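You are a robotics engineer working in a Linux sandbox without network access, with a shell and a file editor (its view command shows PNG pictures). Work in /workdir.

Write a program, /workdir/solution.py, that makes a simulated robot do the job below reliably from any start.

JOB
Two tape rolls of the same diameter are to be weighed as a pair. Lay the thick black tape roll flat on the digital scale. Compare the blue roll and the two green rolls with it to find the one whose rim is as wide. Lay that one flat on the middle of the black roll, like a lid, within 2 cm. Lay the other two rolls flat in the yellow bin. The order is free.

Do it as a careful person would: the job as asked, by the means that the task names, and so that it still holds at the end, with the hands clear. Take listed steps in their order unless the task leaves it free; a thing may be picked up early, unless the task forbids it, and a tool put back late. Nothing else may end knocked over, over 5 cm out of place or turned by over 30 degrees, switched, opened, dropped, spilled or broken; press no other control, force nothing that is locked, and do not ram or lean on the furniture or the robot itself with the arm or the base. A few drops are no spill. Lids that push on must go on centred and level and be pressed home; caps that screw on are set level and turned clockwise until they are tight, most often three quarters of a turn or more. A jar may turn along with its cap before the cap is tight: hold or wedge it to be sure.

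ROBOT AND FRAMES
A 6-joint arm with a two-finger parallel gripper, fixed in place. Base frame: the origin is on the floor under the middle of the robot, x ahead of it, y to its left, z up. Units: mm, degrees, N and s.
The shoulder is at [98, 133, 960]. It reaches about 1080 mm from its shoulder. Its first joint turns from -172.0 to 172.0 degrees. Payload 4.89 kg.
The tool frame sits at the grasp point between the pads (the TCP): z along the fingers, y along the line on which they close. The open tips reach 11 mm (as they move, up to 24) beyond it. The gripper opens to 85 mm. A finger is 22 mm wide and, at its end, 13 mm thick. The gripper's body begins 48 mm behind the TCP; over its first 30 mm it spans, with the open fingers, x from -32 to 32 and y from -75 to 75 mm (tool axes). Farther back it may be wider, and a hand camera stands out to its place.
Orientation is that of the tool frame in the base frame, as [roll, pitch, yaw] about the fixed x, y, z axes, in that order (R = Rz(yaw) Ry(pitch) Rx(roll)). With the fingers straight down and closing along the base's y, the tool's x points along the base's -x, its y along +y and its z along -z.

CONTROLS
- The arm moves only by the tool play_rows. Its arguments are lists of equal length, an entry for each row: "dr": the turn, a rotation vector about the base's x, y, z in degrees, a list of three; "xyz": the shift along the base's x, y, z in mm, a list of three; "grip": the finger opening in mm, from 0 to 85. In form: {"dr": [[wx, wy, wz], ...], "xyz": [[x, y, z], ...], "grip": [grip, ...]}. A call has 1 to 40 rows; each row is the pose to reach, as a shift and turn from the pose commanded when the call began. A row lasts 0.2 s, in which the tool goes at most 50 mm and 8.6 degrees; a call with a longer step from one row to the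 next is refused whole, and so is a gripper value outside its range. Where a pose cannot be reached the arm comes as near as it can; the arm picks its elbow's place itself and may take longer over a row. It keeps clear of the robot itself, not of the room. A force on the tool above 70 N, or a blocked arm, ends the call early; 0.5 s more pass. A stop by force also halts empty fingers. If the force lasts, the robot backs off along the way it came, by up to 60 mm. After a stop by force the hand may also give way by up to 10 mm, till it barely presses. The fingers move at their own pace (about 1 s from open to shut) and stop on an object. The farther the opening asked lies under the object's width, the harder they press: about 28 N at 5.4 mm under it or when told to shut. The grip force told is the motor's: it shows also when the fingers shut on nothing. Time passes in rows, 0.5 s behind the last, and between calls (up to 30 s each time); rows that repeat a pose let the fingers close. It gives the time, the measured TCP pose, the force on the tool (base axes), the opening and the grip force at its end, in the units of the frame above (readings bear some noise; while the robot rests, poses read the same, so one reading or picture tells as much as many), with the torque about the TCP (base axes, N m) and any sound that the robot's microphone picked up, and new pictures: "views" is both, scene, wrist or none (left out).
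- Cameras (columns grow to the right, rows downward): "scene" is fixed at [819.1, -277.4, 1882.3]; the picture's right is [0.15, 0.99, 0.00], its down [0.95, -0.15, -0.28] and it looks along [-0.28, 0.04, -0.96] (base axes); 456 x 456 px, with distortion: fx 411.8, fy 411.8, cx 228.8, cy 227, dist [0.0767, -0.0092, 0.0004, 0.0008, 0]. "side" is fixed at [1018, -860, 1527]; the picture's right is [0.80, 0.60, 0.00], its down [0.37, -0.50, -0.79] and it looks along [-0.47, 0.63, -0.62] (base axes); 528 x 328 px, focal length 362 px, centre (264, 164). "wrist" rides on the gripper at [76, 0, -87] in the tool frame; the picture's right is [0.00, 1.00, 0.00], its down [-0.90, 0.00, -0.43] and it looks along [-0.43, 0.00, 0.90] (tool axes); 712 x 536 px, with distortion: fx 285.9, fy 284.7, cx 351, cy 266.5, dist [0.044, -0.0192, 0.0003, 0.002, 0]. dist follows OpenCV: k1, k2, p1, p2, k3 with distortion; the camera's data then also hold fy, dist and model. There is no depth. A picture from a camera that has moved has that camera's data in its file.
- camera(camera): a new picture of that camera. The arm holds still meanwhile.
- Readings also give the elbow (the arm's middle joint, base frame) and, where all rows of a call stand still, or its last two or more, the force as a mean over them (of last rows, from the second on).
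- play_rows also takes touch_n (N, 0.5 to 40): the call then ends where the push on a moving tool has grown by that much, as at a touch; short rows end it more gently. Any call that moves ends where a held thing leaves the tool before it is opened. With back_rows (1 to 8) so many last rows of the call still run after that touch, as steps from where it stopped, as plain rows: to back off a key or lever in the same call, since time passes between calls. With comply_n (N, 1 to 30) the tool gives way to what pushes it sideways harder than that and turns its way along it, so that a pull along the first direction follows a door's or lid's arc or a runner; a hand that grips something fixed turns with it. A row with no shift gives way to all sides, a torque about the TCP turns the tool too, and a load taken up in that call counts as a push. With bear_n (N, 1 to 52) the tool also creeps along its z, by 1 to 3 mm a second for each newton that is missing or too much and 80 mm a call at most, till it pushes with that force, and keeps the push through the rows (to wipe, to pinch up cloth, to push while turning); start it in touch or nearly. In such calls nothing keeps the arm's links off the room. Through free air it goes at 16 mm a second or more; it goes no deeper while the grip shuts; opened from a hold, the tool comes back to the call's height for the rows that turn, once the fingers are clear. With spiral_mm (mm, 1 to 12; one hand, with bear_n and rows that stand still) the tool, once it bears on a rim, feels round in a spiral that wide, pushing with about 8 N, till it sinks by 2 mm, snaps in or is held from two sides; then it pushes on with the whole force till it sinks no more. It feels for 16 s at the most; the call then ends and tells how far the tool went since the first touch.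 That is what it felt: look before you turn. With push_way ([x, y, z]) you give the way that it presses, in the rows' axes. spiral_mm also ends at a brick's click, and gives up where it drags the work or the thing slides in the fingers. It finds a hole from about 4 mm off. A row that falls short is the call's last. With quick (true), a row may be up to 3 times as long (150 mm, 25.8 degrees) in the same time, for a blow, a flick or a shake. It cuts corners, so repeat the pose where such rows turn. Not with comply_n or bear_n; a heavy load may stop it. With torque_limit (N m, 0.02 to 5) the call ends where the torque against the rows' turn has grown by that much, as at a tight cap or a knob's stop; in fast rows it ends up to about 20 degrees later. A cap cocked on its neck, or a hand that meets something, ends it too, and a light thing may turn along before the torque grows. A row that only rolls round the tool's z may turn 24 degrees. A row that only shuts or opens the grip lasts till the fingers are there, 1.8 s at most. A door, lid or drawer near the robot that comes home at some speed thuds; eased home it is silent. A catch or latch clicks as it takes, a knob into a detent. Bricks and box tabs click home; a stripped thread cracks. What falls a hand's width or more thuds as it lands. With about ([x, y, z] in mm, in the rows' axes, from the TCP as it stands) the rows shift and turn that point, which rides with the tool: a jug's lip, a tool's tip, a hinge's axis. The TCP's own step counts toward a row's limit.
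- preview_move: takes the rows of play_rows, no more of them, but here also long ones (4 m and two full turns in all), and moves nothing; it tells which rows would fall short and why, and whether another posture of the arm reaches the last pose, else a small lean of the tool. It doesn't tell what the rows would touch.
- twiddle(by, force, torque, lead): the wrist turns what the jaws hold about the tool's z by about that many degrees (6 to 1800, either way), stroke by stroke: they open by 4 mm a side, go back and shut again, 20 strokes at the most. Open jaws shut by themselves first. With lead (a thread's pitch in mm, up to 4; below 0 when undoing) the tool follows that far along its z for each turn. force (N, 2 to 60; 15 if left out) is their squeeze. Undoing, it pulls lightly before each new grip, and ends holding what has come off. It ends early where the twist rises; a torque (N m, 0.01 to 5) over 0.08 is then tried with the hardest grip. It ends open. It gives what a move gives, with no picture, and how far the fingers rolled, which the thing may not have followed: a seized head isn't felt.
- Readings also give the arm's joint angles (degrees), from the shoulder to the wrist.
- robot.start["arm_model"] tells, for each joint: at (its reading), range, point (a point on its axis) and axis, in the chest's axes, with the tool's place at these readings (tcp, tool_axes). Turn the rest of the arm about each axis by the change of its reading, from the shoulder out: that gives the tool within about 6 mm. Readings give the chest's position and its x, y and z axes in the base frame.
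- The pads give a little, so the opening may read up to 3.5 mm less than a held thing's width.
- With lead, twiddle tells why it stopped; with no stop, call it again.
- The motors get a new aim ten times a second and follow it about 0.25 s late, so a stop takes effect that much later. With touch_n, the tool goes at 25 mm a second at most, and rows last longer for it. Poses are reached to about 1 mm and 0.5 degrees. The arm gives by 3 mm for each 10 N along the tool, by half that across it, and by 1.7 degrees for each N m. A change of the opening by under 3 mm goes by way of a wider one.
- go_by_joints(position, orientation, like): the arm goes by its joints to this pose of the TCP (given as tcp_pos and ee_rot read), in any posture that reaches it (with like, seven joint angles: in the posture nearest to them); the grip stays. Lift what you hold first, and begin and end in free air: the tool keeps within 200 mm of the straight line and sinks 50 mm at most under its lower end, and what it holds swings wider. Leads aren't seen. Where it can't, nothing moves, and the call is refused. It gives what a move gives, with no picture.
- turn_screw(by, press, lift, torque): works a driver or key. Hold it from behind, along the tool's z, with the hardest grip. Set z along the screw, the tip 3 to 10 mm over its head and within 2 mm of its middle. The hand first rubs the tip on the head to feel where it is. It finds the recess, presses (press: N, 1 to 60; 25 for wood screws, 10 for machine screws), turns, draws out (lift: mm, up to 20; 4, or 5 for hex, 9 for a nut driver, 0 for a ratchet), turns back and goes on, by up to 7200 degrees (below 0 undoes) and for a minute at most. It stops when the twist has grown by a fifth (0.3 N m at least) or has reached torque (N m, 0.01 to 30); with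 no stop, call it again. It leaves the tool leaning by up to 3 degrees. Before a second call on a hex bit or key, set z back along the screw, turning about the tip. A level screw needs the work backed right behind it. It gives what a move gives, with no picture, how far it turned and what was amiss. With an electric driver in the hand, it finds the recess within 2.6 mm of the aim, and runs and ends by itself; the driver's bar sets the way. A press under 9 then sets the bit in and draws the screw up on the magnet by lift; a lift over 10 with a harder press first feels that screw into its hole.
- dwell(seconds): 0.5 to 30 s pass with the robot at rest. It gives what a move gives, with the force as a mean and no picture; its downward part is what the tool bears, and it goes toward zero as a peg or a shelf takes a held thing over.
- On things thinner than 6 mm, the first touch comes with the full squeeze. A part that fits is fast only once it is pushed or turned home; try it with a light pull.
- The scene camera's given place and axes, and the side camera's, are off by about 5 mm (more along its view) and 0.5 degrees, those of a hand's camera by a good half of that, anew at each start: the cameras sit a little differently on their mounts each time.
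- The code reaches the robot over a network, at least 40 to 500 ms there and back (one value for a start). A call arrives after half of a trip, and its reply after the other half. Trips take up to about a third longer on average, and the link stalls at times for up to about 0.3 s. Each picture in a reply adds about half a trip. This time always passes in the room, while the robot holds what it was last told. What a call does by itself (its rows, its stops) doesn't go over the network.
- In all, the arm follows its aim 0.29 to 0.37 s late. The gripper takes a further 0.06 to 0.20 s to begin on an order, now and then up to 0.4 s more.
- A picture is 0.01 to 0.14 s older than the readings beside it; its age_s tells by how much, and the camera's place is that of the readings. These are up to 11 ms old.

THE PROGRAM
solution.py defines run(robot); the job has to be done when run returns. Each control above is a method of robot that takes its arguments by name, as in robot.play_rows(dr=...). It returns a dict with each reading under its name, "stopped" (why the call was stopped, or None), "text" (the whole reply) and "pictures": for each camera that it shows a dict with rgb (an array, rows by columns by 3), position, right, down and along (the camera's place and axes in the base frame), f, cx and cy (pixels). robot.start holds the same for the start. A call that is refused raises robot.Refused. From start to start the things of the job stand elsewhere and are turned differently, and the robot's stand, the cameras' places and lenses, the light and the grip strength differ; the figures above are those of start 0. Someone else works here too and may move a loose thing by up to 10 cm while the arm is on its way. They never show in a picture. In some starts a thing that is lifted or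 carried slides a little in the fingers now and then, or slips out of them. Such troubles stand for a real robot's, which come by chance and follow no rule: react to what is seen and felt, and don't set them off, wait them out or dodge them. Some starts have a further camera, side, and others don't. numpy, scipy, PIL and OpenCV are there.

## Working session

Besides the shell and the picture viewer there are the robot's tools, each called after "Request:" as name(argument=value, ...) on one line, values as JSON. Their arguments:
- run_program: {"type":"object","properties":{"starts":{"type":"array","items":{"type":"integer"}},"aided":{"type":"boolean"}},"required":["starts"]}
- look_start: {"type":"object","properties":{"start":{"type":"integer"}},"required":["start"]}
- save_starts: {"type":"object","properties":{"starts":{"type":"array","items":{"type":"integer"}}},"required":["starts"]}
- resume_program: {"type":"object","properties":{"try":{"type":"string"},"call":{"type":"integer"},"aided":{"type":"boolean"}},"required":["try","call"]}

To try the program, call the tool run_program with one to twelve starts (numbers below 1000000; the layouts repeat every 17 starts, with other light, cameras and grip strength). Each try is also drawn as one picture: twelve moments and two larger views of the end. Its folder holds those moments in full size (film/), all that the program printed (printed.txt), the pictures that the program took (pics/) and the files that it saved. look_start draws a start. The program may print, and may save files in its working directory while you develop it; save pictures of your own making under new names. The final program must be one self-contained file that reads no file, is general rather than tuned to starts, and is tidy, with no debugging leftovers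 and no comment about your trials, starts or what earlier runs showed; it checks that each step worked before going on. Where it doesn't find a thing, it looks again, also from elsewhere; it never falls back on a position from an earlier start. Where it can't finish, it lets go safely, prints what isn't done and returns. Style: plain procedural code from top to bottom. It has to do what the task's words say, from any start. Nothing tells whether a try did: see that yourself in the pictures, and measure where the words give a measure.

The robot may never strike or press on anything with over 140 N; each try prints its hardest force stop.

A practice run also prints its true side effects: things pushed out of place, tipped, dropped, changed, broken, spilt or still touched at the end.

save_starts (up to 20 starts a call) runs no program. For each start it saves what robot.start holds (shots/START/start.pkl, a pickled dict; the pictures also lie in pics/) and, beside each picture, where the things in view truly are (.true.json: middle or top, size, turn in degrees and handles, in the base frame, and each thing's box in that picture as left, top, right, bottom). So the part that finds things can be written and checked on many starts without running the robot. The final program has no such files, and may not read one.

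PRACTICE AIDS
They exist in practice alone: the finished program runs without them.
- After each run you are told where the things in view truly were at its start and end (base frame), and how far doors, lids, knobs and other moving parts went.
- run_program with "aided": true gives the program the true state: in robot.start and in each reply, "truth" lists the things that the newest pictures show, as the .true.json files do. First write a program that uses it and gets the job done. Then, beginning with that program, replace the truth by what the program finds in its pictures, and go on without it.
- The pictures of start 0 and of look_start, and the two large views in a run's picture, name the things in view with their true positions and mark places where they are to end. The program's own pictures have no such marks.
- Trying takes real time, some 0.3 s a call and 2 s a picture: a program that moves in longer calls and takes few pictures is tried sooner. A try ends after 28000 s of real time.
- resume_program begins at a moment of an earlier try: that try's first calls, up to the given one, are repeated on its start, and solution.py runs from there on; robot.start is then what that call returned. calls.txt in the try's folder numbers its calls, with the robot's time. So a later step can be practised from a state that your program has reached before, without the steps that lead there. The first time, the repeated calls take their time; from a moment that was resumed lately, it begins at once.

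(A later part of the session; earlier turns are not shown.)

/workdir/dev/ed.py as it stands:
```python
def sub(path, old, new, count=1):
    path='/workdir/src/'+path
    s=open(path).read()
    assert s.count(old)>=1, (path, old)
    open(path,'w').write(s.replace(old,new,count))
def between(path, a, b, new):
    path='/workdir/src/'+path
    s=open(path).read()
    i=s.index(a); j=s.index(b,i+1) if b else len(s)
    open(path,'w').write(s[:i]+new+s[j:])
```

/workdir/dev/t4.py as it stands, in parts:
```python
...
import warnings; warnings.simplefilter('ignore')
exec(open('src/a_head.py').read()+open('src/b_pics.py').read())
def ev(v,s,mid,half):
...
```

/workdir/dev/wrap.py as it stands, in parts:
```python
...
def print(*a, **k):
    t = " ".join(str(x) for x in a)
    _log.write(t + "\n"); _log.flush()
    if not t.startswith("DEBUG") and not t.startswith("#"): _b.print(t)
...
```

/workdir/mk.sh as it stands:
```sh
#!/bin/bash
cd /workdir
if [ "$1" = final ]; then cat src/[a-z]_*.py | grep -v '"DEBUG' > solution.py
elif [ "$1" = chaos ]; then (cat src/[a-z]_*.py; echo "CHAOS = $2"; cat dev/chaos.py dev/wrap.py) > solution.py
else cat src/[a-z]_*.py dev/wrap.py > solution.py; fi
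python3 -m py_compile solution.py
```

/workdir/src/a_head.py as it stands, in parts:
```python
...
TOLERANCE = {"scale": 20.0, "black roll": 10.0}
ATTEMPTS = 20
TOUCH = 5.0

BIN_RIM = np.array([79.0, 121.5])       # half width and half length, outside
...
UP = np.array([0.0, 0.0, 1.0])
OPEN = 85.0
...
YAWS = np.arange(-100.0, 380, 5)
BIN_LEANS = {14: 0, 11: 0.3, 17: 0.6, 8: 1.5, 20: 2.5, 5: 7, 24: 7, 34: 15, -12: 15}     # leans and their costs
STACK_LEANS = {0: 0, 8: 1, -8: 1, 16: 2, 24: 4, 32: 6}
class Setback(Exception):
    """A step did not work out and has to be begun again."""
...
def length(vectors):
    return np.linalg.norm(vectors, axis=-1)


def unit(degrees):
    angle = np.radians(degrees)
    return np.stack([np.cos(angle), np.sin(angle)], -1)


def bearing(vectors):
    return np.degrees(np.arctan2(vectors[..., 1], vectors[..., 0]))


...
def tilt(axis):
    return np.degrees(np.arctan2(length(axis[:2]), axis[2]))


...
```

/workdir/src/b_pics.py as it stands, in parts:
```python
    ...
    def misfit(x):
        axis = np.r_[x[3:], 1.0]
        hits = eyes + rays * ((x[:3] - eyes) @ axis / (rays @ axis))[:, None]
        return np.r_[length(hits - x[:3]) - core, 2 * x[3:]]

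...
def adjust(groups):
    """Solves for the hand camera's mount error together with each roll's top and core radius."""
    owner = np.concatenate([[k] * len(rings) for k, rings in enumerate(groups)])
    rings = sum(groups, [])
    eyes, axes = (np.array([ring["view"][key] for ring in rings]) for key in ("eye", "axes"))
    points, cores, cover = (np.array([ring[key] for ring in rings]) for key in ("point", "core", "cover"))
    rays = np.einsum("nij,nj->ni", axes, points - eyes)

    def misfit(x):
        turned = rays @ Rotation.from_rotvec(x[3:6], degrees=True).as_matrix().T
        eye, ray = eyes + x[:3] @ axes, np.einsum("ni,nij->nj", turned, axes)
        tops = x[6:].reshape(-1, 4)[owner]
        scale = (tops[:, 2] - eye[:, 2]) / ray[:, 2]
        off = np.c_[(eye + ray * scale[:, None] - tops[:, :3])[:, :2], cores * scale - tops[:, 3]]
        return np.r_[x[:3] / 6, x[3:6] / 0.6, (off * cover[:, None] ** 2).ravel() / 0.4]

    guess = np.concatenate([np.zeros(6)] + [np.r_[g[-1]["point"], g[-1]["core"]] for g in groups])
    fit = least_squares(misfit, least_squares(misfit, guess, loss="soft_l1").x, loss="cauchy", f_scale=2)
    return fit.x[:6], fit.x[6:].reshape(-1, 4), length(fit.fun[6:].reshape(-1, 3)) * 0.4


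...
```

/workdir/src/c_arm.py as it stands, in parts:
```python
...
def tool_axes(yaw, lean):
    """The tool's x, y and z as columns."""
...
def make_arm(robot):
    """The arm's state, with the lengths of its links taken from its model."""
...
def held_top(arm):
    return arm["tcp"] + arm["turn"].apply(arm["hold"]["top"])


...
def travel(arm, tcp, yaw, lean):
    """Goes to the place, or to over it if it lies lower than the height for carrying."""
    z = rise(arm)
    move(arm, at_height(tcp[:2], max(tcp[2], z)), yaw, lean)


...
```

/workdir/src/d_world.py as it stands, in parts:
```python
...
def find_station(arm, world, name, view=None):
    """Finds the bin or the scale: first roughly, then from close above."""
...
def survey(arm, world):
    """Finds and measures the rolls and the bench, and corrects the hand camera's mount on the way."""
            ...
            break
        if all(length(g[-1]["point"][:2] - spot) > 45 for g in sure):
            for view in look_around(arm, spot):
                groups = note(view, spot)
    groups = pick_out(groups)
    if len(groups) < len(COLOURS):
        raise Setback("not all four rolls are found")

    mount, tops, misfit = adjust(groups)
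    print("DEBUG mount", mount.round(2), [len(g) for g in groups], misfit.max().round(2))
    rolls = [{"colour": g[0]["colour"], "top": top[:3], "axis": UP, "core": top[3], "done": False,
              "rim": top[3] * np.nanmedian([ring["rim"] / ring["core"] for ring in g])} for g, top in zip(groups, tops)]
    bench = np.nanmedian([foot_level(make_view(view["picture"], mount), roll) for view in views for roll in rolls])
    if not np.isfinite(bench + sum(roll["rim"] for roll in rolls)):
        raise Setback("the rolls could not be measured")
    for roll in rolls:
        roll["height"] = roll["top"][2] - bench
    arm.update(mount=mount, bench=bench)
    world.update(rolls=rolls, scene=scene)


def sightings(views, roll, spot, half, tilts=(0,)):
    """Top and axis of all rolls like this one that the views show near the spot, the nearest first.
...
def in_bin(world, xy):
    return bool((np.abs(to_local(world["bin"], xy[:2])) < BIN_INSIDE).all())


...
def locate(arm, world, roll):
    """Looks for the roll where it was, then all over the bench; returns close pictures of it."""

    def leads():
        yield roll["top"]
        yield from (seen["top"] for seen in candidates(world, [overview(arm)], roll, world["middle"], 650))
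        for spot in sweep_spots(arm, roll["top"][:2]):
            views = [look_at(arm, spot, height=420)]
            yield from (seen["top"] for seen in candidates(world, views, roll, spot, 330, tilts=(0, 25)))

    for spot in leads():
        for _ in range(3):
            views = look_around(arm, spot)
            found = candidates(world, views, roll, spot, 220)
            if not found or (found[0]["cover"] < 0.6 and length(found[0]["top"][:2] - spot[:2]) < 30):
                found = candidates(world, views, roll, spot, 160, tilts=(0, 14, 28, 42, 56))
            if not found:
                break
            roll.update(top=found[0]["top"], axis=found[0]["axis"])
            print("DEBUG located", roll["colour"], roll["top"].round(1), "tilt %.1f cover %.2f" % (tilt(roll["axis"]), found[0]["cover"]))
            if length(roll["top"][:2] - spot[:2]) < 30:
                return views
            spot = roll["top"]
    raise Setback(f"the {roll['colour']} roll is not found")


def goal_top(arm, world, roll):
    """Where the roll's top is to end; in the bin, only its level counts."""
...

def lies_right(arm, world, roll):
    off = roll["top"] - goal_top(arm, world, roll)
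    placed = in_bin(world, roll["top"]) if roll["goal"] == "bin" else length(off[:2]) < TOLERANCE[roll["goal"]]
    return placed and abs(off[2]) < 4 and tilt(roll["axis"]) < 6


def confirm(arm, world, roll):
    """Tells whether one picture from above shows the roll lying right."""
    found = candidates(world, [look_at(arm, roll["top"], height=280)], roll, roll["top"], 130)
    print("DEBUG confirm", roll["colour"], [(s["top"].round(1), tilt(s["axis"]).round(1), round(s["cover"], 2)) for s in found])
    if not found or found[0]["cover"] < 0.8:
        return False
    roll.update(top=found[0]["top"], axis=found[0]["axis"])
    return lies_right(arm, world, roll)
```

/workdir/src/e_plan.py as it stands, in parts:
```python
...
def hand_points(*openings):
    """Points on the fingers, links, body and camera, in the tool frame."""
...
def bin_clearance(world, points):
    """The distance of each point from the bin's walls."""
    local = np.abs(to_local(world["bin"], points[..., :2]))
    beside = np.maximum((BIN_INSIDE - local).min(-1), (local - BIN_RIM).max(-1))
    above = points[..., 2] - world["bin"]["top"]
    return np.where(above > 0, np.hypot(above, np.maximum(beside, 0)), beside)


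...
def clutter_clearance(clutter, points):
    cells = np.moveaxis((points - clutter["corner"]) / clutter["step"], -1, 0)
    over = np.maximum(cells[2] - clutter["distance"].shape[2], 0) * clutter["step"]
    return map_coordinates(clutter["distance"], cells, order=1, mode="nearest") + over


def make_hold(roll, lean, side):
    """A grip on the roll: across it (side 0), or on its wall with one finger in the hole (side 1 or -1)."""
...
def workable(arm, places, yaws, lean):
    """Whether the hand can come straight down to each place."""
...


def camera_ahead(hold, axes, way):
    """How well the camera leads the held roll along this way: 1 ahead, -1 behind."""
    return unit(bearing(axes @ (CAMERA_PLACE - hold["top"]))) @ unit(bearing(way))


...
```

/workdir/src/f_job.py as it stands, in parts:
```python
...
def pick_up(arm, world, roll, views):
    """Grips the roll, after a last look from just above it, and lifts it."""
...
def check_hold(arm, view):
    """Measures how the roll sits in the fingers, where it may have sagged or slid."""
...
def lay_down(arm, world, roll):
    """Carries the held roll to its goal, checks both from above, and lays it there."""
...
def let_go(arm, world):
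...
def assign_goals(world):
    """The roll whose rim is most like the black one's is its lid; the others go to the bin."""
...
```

```bash
cd /workdir && cat src/e_plan.py src/f_job.py
```

```text
# ---------------------------------------------------------------- room for the hand

def tip_reach(opening):
    """How far the finger tips reach beyond the TCP."""
    return np.interp(opening, [20, 40, 62, 85], [24, 22, 18, 11])


def hand_points(*openings):
    """Points on the fingers, links, body and camera, in the tool frame."""
    boxes = [((-19, 19), (45, 75), (-95, -34)), ((-32, 32), (0, 42), (-98, -48)), ((-38, 38), (0, 28), (-160, -98)),
             ((-54, -31), (0, 17), (-121, -82)), ((62, 98), (0, 14), (-114, -92)), ((78, 88), (0, 14), (-92, -82))]
    for opening in openings:
        inner, tip = opening / 2, tip_reach(opening)
        boxes += [((-11, 11), (inner, inner + 13), (tip - 38, tip)),
                  ((-18, 18), (inner, min(inner + 32, 75)), (-48, tip - 38))]
    points = [point for box in boxes for point in itertools.product(
        *[np.linspace(low, high, int((high - low) / 16) + 2) for low, high in box])]
    return np.r_[points, np.multiply(points, [1, -1, 1])]


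def bin_clearance(world, points):
    """The distance of each point from the bin's walls."""
    local = np.abs(to_local(world["bin"], points[..., :2]))
    beside = np.maximum((BIN_INSIDE - local).min(-1), (local - BIN_RIM).max(-1))
    above = points[..., 2] - world["bin"]["top"]
    return np.where(above > 0, np.hypot(above, np.maximum(beside, 0)), beside)


def roll_clearance(roll, points):
    beside = length(points[..., :2] - roll["top"][:2]) - roll["rim"]
    above = points[..., 2] - roll["top"][2]
    return np.where(above > 0, np.hypot(above, np.maximum(beside, 0)), beside)


def map_clutter(arm, views, roll):
    """Distances to whatever stands around the roll: all space is taken that no view sees bare bench through."""
    step = 4.0
    cells = grid(roll["top"], 150, step)
    levels = arm["bench"] + np.arange(4, CARRY_HEIGHT, step)
    taken = np.ones(cells.shape[:2] + levels.shape, bool)
    for view in views:
        rgb = view["image"]
        bench = np.nanpercentile(sample(view, at_height(cells, arm["bench"])).min(-1), 70)
        bare = (rgb.min(-1) > 0.62 * bench) & (np.ptp(rgb, axis=-1) < 0.2 * rgb.max(-1))
        solid = ~bare & (yellowness(rgb) < 0.3 * rgb.max(-1))
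        solid = cv2.morphologyEx(solid.astype(np.float32), cv2.MORPH_CLOSE, np.ones((11, 11)))
        for k, z in enumerate(levels):
            taken[..., k] &= ~(sample(view, at_height(cells, z), solid) < 0.3)
    taken[length(cells - roll["top"][:2]) < roll["rim"] + 7] = False
    for k in range(1, len(levels)):
        taken[..., k] &= binary_dilation(taken[..., k - 1]) if k % 2 else taken[..., k - 1]
    taken = np.maximum.accumulate(taken[..., ::-1], axis=-1)[..., ::-1]
    taken[0, 0, 0] = True
    distance = np.where(taken, 0.5 - distance_transform_edt(taken), distance_transform_edt(~taken) - 0.5)
    return {"corner": np.r_[cells[0, 0], levels[0]], "step": step, "taken": taken, "distance": distance * step}


def clutter_clearance(clutter, points):
    cells = np.moveaxis((points - clutter["corner"]) / clutter["step"], -1, 0)
    over = np.maximum(cells[2] - clutter["distance"].shape[2], 0) * clutter["step"]
    return map_coordinates(clutter["distance"], cells, order=1, mode="nearest") + over


def make_hold(roll, lean, side):
    """A grip on the roll: across it (side 0), or on its wall with one finger in the hole (side 1 or -1)."""
    width = roll["rim"] - roll["core"] + CARDBOARD + 1.5 if side else 2 * roll["rim"]
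    cos, sin = unit(lean)
    depth = min(roll["height"] - 3.5 - 11 * abs(sin), 30.0)
    axis = np.array([sin, 0.0, -cos])
    contact = np.array([0.0, side * (roll["rim"] - width / 2), tip_reach(width) - depth / 2 / cos])
    return {"roll": roll, "top": contact + axis * depth / 2, "axis": axis, "lean": lean, "width": width,
            "approach": min(width + 18, OPEN), "release": width + (18 if side else 9)}


def workable(arm, places, yaws, lean):
    """Whether the hand can come straight down to each place."""
    return reachable(arm, places, yaws, lean) & reachable(arm, places + 70 * UP, yaws, lean)


def camera_ahead(hold, axes, way):
    """How well the camera leads the held roll along this way: 1 ahead, -1 behind."""
    return unit(bearing(axes @ (CAMERA_PLACE - hold["top"]))) @ unit(bearing(way))


def plan_grip(arm, world, roll, clutter):
    """The hold, yaw and lean that suit the roll's goal and leave the hand the most room, and that room."""
    slant = tilt(roll["axis"])
    downhill = bearing(roll["axis"]) + np.array([-360, 0, 360])
    ways = [(YAWS, 0.0)] if slant < 8 else [(downhill, -slant), (downhill + 180, slant)]
    lean_costs = BIN_LEANS if roll["goal"] == "bin" else STACK_LEANS
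    sides = (0,) if 2 * roll["rim"] + 16 < OPEN else (1, -1)
    options = []
    for (yaws, extra), lean, side in itertools.product(ways, lean_costs, sides):
        hold = make_hold(roll, lean, side)
        axes = tool_axes(yaws, lean + extra)
        places = roll["top"] - axes @ hold["top"]
        points = places[:, None] + hand_points(hold["width"], hold["approach"]) @ axes.transpose(0, 2, 1)
        room = np.min([clutter_clearance(clutter, points), bin_clearance(world, points),
                       5 * (points[..., 2] - arm["bench"])], axis=(0, 2))
        score = np.minimum(room, 13) + 0.1 * np.minimum(room, 40) - lean_costs[lean] - np.abs(yaws - arm["yaw"]) / 150
        if roll["goal"] == "black roll":
            score += 3 * camera_ahead(hold, axes, goal_top(arm, world, roll) - roll["top"])
        fits = workable(arm, places, yaws, lean + extra) & (abs(lean + extra) < 60)
        options += [(score[k], hold, yaws[k], lean + extra, room[k]) for k in np.flatnonzero(fits)]
    if not options:
        raise Setback(f"the {roll['colour']} roll is out of reach")
    best = max(options, key=lambda option: option[0])
    print("DEBUG grip", roll["colour"], "hold lean", best[1]["lean"], "yaw %.0f lean %.0f room %.1f" % best[2:])
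    return best[1:]


def plan_on_top(arm, world, top):
    """The yaw for laying the held roll down with its top at this place."""
    hold = arm["hold"]
    axes = tool_axes(YAWS, hold["lean"])
    places = top - axes @ hold["top"]
    points = places[:, None] + hand_points(hold["release"]) @ axes.transpose(0, 2, 1)
    room = bin_clearance(world, points).min(1)
    score = np.minimum(room, 25) - np.abs(YAWS - arm["yaw"]) / 40
    if hold["roll"]["goal"] == "black roll":
        score += 4 * camera_ahead(hold, axes, top - hold["roll"]["top"])
    fits = workable(arm, places, YAWS, hold["lean"]) & (room > 3)
    if not fits.any():
        raise Setback("there is no room to lay the roll down")
    return YAWS[fits][score[fits].argmax()]


def plan_in_bin(arm, world):
    """The place and yaw in the bin with the most room, sparing some for the other roll."""
    box, hold = world["bin"], arm["hold"]
    roll = hold["roll"]
    inside = [other for other in world["rolls"] if other is not roll and in_bin(world, other["top"])]
    local = grid((0, 0), BIN_INSIDE[1], 3.0).reshape(-1, 2)
    local = local[(np.abs(local) < BIN_INSIDE - roll["rim"]).all(1)]
    tops = at_height(to_base(box, local), arm["bench"] + BIN_FLOOR + roll["height"])
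    free = (BIN_INSIDE - np.abs(local)).min(1) - roll["rim"]
    for other in inside:
        free = np.minimum(free, length(tops[:, :2] - other["top"][:2]) - other["rim"] - roll["rim"])

    hand = hand_points(hold["width"], hold["release"]) - hold["top"]
    levels = tops[0, 2] + hand @ tool_axes(0.0, hold["lean"])[2]
    sunk = hand[levels <= box["top"]]
    outline = cv2.convexHull(np.float32(sunk @ tool_axes(0.0, hold["lean"])[:2].T), returnPoints=False).ravel()
    widest = np.r_[sunk[outline], hand[(levels > box["top"]) & (levels < box["top"] + 15)]]
    tips = hand[np.argsort(levels)[:24]]
    yaws = box["yaw"] % 180 + np.add.outer([-180, 0, 180, 360], np.arange(-40, 41, 10)).ravel()
    rooms = np.full((len(yaws), len(tops)), -np.inf)
    for yaw, room in zip(yaws, rooms):
        axes = tool_axes(yaw, hold["lean"])
        fits = (free > 1) & workable(arm, tops - axes @ hold["top"], yaw, hold["lean"])
        room[fits] = np.min([free[fits], bin_clearance(world, tops[fits, None] + widest @ axes.T).min(1)]
                            + [roll_clearance(other, tops[fits, None] + tips @ axes.T).min(1) for other in inside], axis=0)
    rooms -= np.abs(yaws - arm["yaw"])[:, None] / 100
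    good = rooms.max(0) > 1
    if not good.any():
        raise Setback("there is no room for the hand in the bin")
    tops, room, yaws = tops[good], rooms.max(0)[good], yaws[rooms.argmax(0)][good]

    score = room
    if not inside:
        beside = np.minimum(room, cdist(tops, tops) - 2 * roll["rim"])
        for tip in tips:
            places = tops + tool_axes(yaws, hold["lean"]) @ tip
            beside = np.minimum(beside, cdist(tops[:, :2], places[:, :2]) - roll["rim"])
        score = np.minimum(room, beside.max(1) - 1)
    best = np.argmax(score + 0.1 * room)
    print("DEBUG bin", to_local(box, tops[best, :2]).round(), "yaw %.0f room %.1f pair %.1f" % (yaws[best], room[best], score[best]))
    return tops[best], yaws[best]


# ---------------------------------------------------------------- handling a roll

def pick_up(arm, world, roll, views):
    """Grips the roll, after a last look from just above it, and lifts it."""
    hold, yaw, lean, room = plan_grip(arm, world, roll, map_clutter(arm, views, roll))
    if room < 9:
        views = views + look_aslant(arm, roll["top"])
        hold, yaw, lean, room = plan_grip(arm, world, roll, map_clutter(arm, views, roll))
    offset = tool_axes(yaw, lean) @ hold["top"]
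    hover = roll["top"] - offset + 55 * (roll["axis"] if hold["top"][1] else UP)
    arm["grip"] = hold["approach"]
    travel(arm, hover, yaw, lean)
    if feel(arm, hover, yaw, lean, 10):
        raise Setback(f"something is in the way over the {roll['colour']} roll")
    seen = candidates(world, [hand_view(arm)], roll, roll["top"], 170, tilts={0, round(tilt(roll["axis"]) / 12) * 12})
    print("DEBUG hover", [(s["top"] - roll["top"]).round(1) for s in seen])
    if not seen or length(seen[0]["top"][:2] - roll["top"][:2]) > 5:
        roll["top"] = seen[0]["top"] if seen else roll["top"]
        raise Setback(f"the {roll['colour']} roll is no longer where it was")
    tcp = at_height(seen[0]["top"][:2], roll["top"][2]) - offset
    if feel(arm, tcp, yaw, lean, 4) and length(arm["tcp"] - tcp) > 4:
        raise Setback(f"the fingers met something at the {roll['colour']} roll")
    print("DEBUG at grip", (arm["tcp"] - tcp).round(1))
    set_grip(arm, 0)
    print("DEBUG width", arm["width"], round(hold["width"], 1))
    if abs(arm["width"] - hold["width"]) > 5:
        arm["grip"] = hold["approach"]
        raise Setback(f"the fingers did not get the {roll['colour']} roll")
    arm["hold"] = hold
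    rise(arm)


def check_hold(arm, view):
    """Measures how the roll sits in the fingers, where it may have sagged or slid."""
    hold, top = arm["hold"], held_top(arm)
    for seen in sightings([view], dict(hold["roll"], top=top), top, 100, tilts=(0, 7, 15)):
        print("DEBUG in hand", (seen["top"] - top).round(1), "tilt %.1f cover %.2f" % (tilt(seen["axis"]), seen["cover"]))
        if length(seen["top"] - top) < 25 and seen["cover"] > 0.7:
            hold["top"] = arm["turn"].inv().apply(seen["top"] - arm["tcp"])
            hold["axis"] = arm["turn"].inv().apply(seen["axis"])


def check_goal(arm, world, roll, view):
    """Makes sure of where the roll's goal is, and looks for it anew if the view doesn't show it there."""
    if roll["goal"] == "black roll":
        black = world["rolls"][0]
        seen = sightings([view], black, black["top"], 130)
        print("DEBUG goal", [(s["top"] - black["top"]).round(1) for s in seen])
        if not seen or length(seen[0]["top"] - black["top"]) > 5:
            locate(arm, world, black)
            black["done"] = lies_right(arm, world, black)
            if not black["done"]:
                raise Setback("the black roll no longer lies on the middle of the scale")
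        return
    known = world[roll["goal"]]
    seen = fit_outline([view], known, roll["goal"])
    print("DEBUG goal", seen and ((seen["xy"] - known["xy"]).round(1), round(seen["yaw"] - known["yaw"], 1)))
    if not seen or length(seen["xy"] - known["xy"]) > 6 or abs(seen["yaw"] - known["yaw"]) > 3:
        find_station(arm, world, roll["goal"])
        for other in world["rolls"]:
            if other["done"] and other["goal"] == roll["goal"]:
                locate(arm, world, other)


def plan_laying(arm, world, roll):
    if roll["goal"] == "bin":
        return plan_in_bin(arm, world)
    top = goal_top(arm, world, roll)
    return top, plan_on_top(arm, world, top)


def lower(arm, top, yaw):
    """Lowers the held roll until it touches; tells whether that was at the level meant."""
    hold = arm["hold"]
    axes = tool_axes(yaw, hold["lean"])
    sag = hold["roll"]["rim"] * length((axes @ hold["axis"])[:2])
    tcp = top - axes @ hold["top"]
    travel(arm, tcp, yaw, hold["lean"])
    touched = feel(arm, tcp + (sag + 8) * UP, yaw, hold["lean"], 5) or feel(arm, tcp - 8 * UP, yaw, hold["lean"], 1.5)
    print("DEBUG down", (arm["tcp"] - tcp).round(1), "sag %.1f" % sag, touched)
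    return touched and arm["tcp"][2] < tcp[2] + sag + 10


def withdraw(arm):
    """Opens the fingers as far as was asked last, and draws the empty hand up out of a narrow place."""
    if arm["tcp"][2] < arm["bench"] + CARRY_HEIGHT:
        set_grip(arm, arm["grip"])
        feel(arm, arm["tcp"] + 35 * UP, arm["yaw"], arm["lean"], 5)
        rise(arm)
    arm["grip"] = OPEN


def release(arm):
    hold = arm["hold"]
    hold["roll"]["top"] = held_top(arm)
    arm["grip"], arm["hold"] = hold["release"], None
    withdraw(arm)


def lay_down(arm, world, roll):
    """Carries the held roll to its goal, checks both from above, and lays it there."""
    hold = arm["hold"]
    for _ in range(3):
        top, yaw = plan_laying(arm, world, roll)
        in_line = CAMERA_PLACE if roll["goal"] == "black roll" else hold["top"]
        travel(arm, top - tool_axes(yaw, hold["lean"]) @ in_line * [1, 1, 0], yaw, hold["lean"])
        view = hand_view(arm)
        check_hold(arm, view)
        check_goal(arm, world, roll, view)
        if lower(arm, *plan_laying(arm, world, roll)):
            release(arm)
            return
    raise Setback(f"something is in the way of the {roll['colour']} roll")


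def let_go(arm, world):
    """Frees the hand: a roll still held is laid on a place of the bench that has been cleared."""
    if arm["hold"]:
        roll = arm["hold"]["roll"]
        top = at_height(roll["rest"], arm["bench"] + roll["height"])
        lower(arm, top, plan_on_top(arm, world, top))
        release(arm)
    else:
        withdraw(arm)


# ---------------------------------------------------------------- the job

def assign_goals(world):
    """The roll whose rim is most like the black one's is its lid; the others go to the bin."""
    black, *others = world["rolls"]
    others.sort(key=lambda roll: abs(roll["rim"] - black["rim"]))
    world["rolls"] = [black, *others]
    for roll, goal in zip(world["rolls"], ("scale", "black roll", "bin", "bin")):
        roll.update(goal=goal, rest=(black if goal == "bin" else roll)["top"][:2])
    print("Rims:", ", ".join(f"{roll['colour']} {2 * roll['rim']:.0f} mm" for roll in world["rolls"]))


def next_step(arm, world):
    """Does the next thing that is open; tells whether the job is finished."""
    if "rolls" not in world:
        survey(arm, world)
        assign_goals(world)
    for name in ("bin", "scale"):
        if name not in world:
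            find_station(arm, world, name, world["scene"])
            print("DEBUG", name, world[name], arm["bench"])
    for roll in world["rolls"]:
        if not roll["done"]:
            views = locate(arm, world, roll)
            roll["done"] = lies_right(arm, world, roll)
            if not roll["done"]:
                pick_up(arm, world, roll, views)
                lay_down(arm, world, roll)
                roll["done"] = confirm(arm, world, roll)
                return False
    for roll in world["rolls"][1:]:
        roll["done"] = confirm(arm, world, roll)
    return all(roll["done"] for roll in world["rolls"])


def run(robot):
    warnings.simplefilter("ignore", RuntimeWarning)
    arm, world = make_arm(robot), {}
    finished = False
    for _ in range(ATTEMPTS):
        try:
            let_go(arm, world)
            finished = next_step(arm, world)
        except (Setback, robot.Refused) as setback:
            print("Setback:", setback)
        if finished:
            break
    travel(arm, *arm["home"])
    print("Done." if finished else "Not done")
```

```bash
cd /workdir && cat dev/wrap.py dev/chaos.py dev/sum.sh dev/ed.py dev/show.py dev/pic.py; ls runs; nproc
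```

```text
# ======== development wrapper
import sys as _sys, time as _time, traceback as _tb, builtins as _b
_log = None
def print(*a, **k):
    t = " ".join(str(x) for x in a)
    _log.write(t + "\n"); _log.flush()
    if not t.startswith("DEBUG") and not t.startswith("#"): _b.print(t)
class _Spy:
    def __init__(s, r): s.r = r; s.start = r.start; s.Refused = r.Refused; s.n = 0; s.seen = {}
    def __getattr__(s, name):
        def call(**k):
            o = getattr(s.r, name)(**k); s.n += 1
            if name == "play_rows":
                print("#", s.n, "t%.0f" % o["clock"], len(k["xyz"]), "rows g%.0f" % k["grip"][-1], "touch" if "touch_n" in k else "", o["tcp_pos"], "w", o["grip_width"], "F", o["wrist_force"], "M", o["moment"], o["stopped"] or "",
                      [l for l in o["text"].split("\n") if l.split(":")[0] not in ("clock","tcp_pos","ee_rot","wrist_force","moment","grip_width","grasp_force","joint angles","elbow","chest position","chest axes","mean force","joints allow a turn about the tool's z of","truth")] or "")
            else: print("#", s.n, name, k)
            if o.get("truth") and o.get("pictures"):
                print("#   truth", [(t["name"][:4], t.get("centre", t.get("top")), t.get("tilt")) for t in o["truth"] if "tape" in t["name"] or t["name"] in ("done bin", "digital scale pan")])
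            return o
        return call
_run = run
def run(robot):
    global _log
    _log = open("log.txt", "w"); t = _time.time()
    try: _run(_Spy(robot))
    except Exception: print(_tb.format_exc()[-700:])
    print("DEBUG real %.0f cpu %.0f" % (_time.time() - t, _time.process_time()))

# ======== chaos: drop each roll once at an awkward place
_lay = lay_down
_rng = np.random.default_rng()
def lay_down(arm, world, roll):
    if roll.get("dropped") or roll["goal"] not in CHAOS:
        return _lay(arm, world, roll)
    roll["dropped"] = True
    hold = arm["hold"]
    top, yaw = plan_laying(arm, world, roll)
    back = unit(bearing(roll["top"] - top))
    if roll["goal"] == "scale": spot = top[:2] + back * _rng.uniform(70, 125)
    elif roll["goal"] == "black roll": spot = top[:2] + back * _rng.uniform(35, 100)
    else:
        inside = [o for o in world["rolls"] if o is not roll and in_bin(world, o["top"])]
        if inside and _rng.random() < 0.6: spot = inside[0]["top"][:2] + unit(_rng.uniform(0, 360)) * _rng.uniform(10, 40)
        else:
            d = next(d for d in range(300) if not in_bin(world, top[:2] + back * d))
            spot = top[:2] + back * (d + 4 + _rng.uniform(-25, 25))
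    travel(arm, at_height(spot, top[2]) - tool_axes(yaw, hold["lean"]) @ hold["top"], yaw, hold["lean"])
    print("DEBUG chaos drop", roll["colour"], spot.round())
    z = [[0.0, 0.0, 0.0]] * 3
    arm["robot"].play_rows(dr=z, xyz=z, grip=[85.0] * 3)
    arm["robot"].play_rows(dr=z[:2], xyz=[[0, 0, 20.], [0, 0, 40.]], grip=[85.0] * 2)
    take_readings(arm, arm["robot"].play_rows(dr=z, xyz=z, grip=[0.0] * 3))
    move(arm, arm["tcp"])
#!/bin/bash
# usage: sum.sh runprefix [extra grep -v pattern]
for d in /workdir/runs/$1_start*; do echo "== ${d##*/}"; grep -v '^#' $d/log.txt | grep -v "DEBUG bin {\|DEBUG scale\|Rims\|at grip\|DEBUG width\|DEBUG mount${2:+\\|$2}" | sed 's/DEBUG //; s/np.float64//g; s/array//g; s/[][()]//g; s/  */ /g' | cut -c1-130 | tr '\n' '|' ; echo; done
def sub(path, old, new, count=1):
    path='/workdir/src/'+path
    s=open(path).read()
    assert s.count(old)>=1, (path, old)
    open(path,'w').write(s.replace(old,new,count))
def between(path, a, b, new):
    path='/workdir/src/'+path
    s=open(path).read()
    i=s.index(a); j=s.index(b,i+1) if b else len(s)
    open(path,'w').write(s[:i]+new+s[j:])
import sys;sys.path.insert(0,'/workdir/dev')
from pic import *
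from mont import mont
run=sys.argv[1];cols=int(sys.argv[2]);ims=[]
for n in sys.argv[3:]:
    i=load(run,int(n))['rgb'];cv2.putText(i,n,(5,25),0,.9,(255,0,0),2);ims.append(i)
mont(ims,cols,'/workdir/dev/m1.png',min(1,1600/712/cols))
import json,cv2,numpy as np,sys,glob,os
sys.path.insert(0,'/workdir')
def load(run,n,cam='wrist'):
    p=json.load(open(f'/workdir/runs/{run}/pics/{n:03d}_{cam}.json'))
    p={k:(np.array(v) if isinstance(v,list) else v) for k,v in p.items()}
    p['rgb']=cv2.imread(f'/workdir/runs/{run}/pics/{n:03d}_{cam}.png')[...,::-1].copy()
    return p
def nums(run,cam='wrist'):
    return sorted(int(os.path.basename(f)[:3]) for f in glob.glob(f'/workdir/runs/{run}/pics/*_{cam}.png'))
002_start0
003_start1
003_start11
003_start12
003_start16
003_start4
003_start6
004_start0
005_start0
006_start1
006_start11
006_start4
006_start6
007_start2
007_start3
007_start5
007_start7
007_start8
007_start9
2
```

```bash
cd /workdir && cat > /tmp/e1.py <<'EOF'
import sys; sys.path.insert(0,'/workdir/dev')
from ed import *
sub('a_head.py','ATTEMPTS = 20\n','ATTEMPTS = 10                           # for each roll\n')
sub('a_head.py','TOUCH = 5.0\n','TOUCH = 5.0                             # N\n')
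sub('d_world.py','''    raise Setback(f"the {roll['colour']} roll is not found")''','''    roll["attempts"] += ATTEMPTS // 3
    raise Setback(f"the {roll['colour']} roll is not found")''')
sub('d_world.py','''    mount, tops, misfit = adjust(groups)
    print("DEBUG mount", mount.round(2), [len(g) for g in groups], misfit.max().round(2))
    rolls = [{"colour": g[0]["colour"], "top": top[:3], "axis": UP, "core": top[3], "done": False,
              "rim": top[3] * np.nanmedian([ring["rim"] / ring["core"] for ring in g])} for g, top in zip(groups, tops)]
''','''    mount, tops = adjust(groups)
    print("DEBUG mount", mount.round(2), [len(g) for g in groups])
    rolls = [{"colour": g[0]["colour"], "top": top[:3], "axis": UP, "core": top[3],
              "rim": top[3] * np.nanmedian([ring["rim"] / ring["core"] for ring in g])} for g, top in zip(groups, tops)]
''')
sub('b_pics.py','''    return fit.x[:6], fit.x[6:].reshape(-1, 4), length(fit.fun[6:].reshape(-1, 3)) * 0.4''','''    return fit.x[:6], fit.x[6:].reshape(-1, 4)''')
between('d_world.py','def lies_right','def confirm','''def lies_right(arm, world, roll):
    """Whether the roll lies flat at its goal; in the bin, it may also lie flat on the other one."""
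    off = roll["top"] - goal_top(arm, world, roll)
    if roll["goal"] == "bin":
        placed = in_bin(world, roll["top"])
        levels = [0.0] + [other["height"] for other in world["rolls"] if other is not roll and other["goal"] == "bin"]
    else:
        placed, levels = length(off[:2]) < TOLERANCE[roll["goal"]], [0.0]
    return placed and any(abs(off[2] - level) < 4 for level in levels) and tilt(roll["axis"]) < 6


def covered(world, roll):
    return any(length(other["top"][:2] - roll["top"][:2]) < other["rim"] + roll["rim"] - 10
               for other in world["rolls"] if other["done"] and other["top"][2] > roll["top"][2] + 10)


''')
sub('e_plan.py','''"step": step, "taken": taken, "distance"''','''"step": step, "distance"''')
between('e_plan.py','''    slant = tilt(roll["axis"])''','''    if not options:''','''    slant = tilt(roll["axis"]) if tilt(roll["axis"]) > 8 else 0.0
    along, across = slant * unit(YAWS - bearing(roll["axis"])).T
    lean_costs = BIN_LEANS if roll["goal"] == "bin" else STACK_LEANS
    sides = (0,) if 2 * roll["rim"] + 16 < OPEN else (1, -1)
    options = []
    for lean, side in itertools.product(lean_costs, sides):
        hold, leans = make_hold(roll, lean, side), lean - along
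        axes = tool_axes(YAWS, leans)
        places = roll["top"] - axes @ hold["top"]
        points = places[:, None] + hand_points(hold["width"], hold["approach"]) @ axes.transpose(0, 2, 1)
        room = np.min([clutter_clearance(clutter, points), bin_clearance(world, points),
                       5 * (points[..., 2] - arm["bench"])], axis=(0, 2))
        score = (np.minimum(room, 13) + 0.1 * np.minimum(room, 40) - lean_costs[lean]
                 - 0.4 * np.abs(across) - np.abs(YAWS - arm["yaw"]) / 150)
        if roll["goal"] == "black roll":
            score += 3 * camera_ahead(hold, axes, goal_top(arm, world, roll) - roll["top"])
        fits = workable(arm, places, YAWS, leans) & (np.abs(leans) < 60) & (np.abs(across) < (5 if side else 18))
        options += [(score[k], hold, YAWS[k], leans[k], room[k]) for k in np.flatnonzero(fits)]
''')
between('f_job.py','def check_hold','def check_goal','''def check_hold(arm, view):
    """Measures how the roll sits in the fingers, where it may have sagged or slid."""
    hold, top = arm["hold"], held_top(arm)
    for seen in sightings([view], dict(hold["roll"], top=top), top, 170, tilts=(0, 7, 15)):
        off = seen["top"] - top
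        print("DEBUG in hand", off.round(1), "tilt %.1f cover %.2f" % (tilt(seen["axis"]), seen["cover"]))
        if abs(off[2]) < 25 and length(off) < 120 and (seen["cover"] > 0.7 or length(off[:2]) > 12):
            hold["top"] = arm["turn"].inv().apply(seen["top"] - arm["tcp"])
            hold["axis"] = arm["turn"].inv().apply(seen["axis"])
            return


''')
between('f_job.py','def assign_goals',None,'''def assign_goals(world):
    """The roll whose rim is most like the black one's is its lid; the others go to the bin."""
    black, *others = world["rolls"]
    others.sort(key=lambda roll: abs(roll["rim"] - black["rim"]))
    world["rolls"] = [black, *others]
    for roll, goal in zip(world["rolls"], ("scale", "black roll", "bin", "bin")):
        roll.update(goal=goal, done=False, attempts=0, rest=(black if goal == "bin" else roll)["top"][:2])
    print("Rims:", ", ".join(f"{roll['colour']} {2 * roll['rim']:.0f} mm" for roll in world["rolls"]))


def get_bearings(arm, world):
    if "rolls" not in world:
        survey(arm, world)
        assign_goals(world)
    for name in ("bin", "scale"):
        if name not in world:
            find_station(arm, world, name, world["scene"])
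            print("DEBUG", name, world[name], arm["bench"])


def open_rolls(world):
    """The rolls that are still to be laid and can be; the lid has to wait for the black roll."""
    return [roll for roll in world["rolls"] if not roll["done"] and roll["attempts"] < ATTEMPTS
            and (roll["goal"] != "black roll" or world["rolls"][0]["done"])]


def place_next_roll(arm, world):
    roll = open_rolls(world)[0]
    roll["attempts"] += 1
    let_go(arm, world)
    views = locate(arm, world, roll)
    roll["done"] = lies_right(arm, world, roll)
    if not roll["done"]:
        pick_up(arm, world, roll, views)
        lay_down(arm, world, roll)
        roll["done"] = confirm(arm, world, roll)


def check_all(arm, world):
    let_go(arm, world)
    for roll in world["rolls"]:
        if roll["done"] and not covered(world, roll):
            roll["done"] = confirm(arm, world, roll)


def clear_off(arm, world):
    let_go(arm, world)
    travel(arm, *arm["home"])


def attempt(step, arm, world, times=1):
    """Runs a step until it goes through, so many times at most; tells whether it did."""
    for _ in range(times):
        try:
            step(arm, world)
            return True
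        except (Setback, arm["robot"].Refused) as setback:
            print(f"Setback: {setback}.")
    return False


def run(robot):
    warnings.simplefilter("ignore", RuntimeWarning)
    arm, world = make_arm(robot), {}
    if attempt(get_bearings, arm, world, times=3):
        while open_rolls(world):
            attempt(place_next_roll, arm, world)
            if not open_rolls(world):
                attempt(check_all, arm, world, times=2)
        left = [f"the {roll['colour']} roll does not lie flat {'in' if roll['goal'] == 'bin' else 'on'} the {roll['goal']}"
                for roll in world["rolls"] if not roll["done"]]
    else:
        left = ["no roll has been laid"]
    if not attempt(clear_off, arm, world, times=3):
        left.append("the hand is not clear")
    print(f"Not done: {'; '.join(left)}." if left else "Done.")
''')
EOF
python3 /tmp/e1.py && ./mk.sh && grep -n "adjust(" -r dev/*.py | head
```

```text
dev/t7.py:26:    mount,tops,mis=S.adjust(groups)
```

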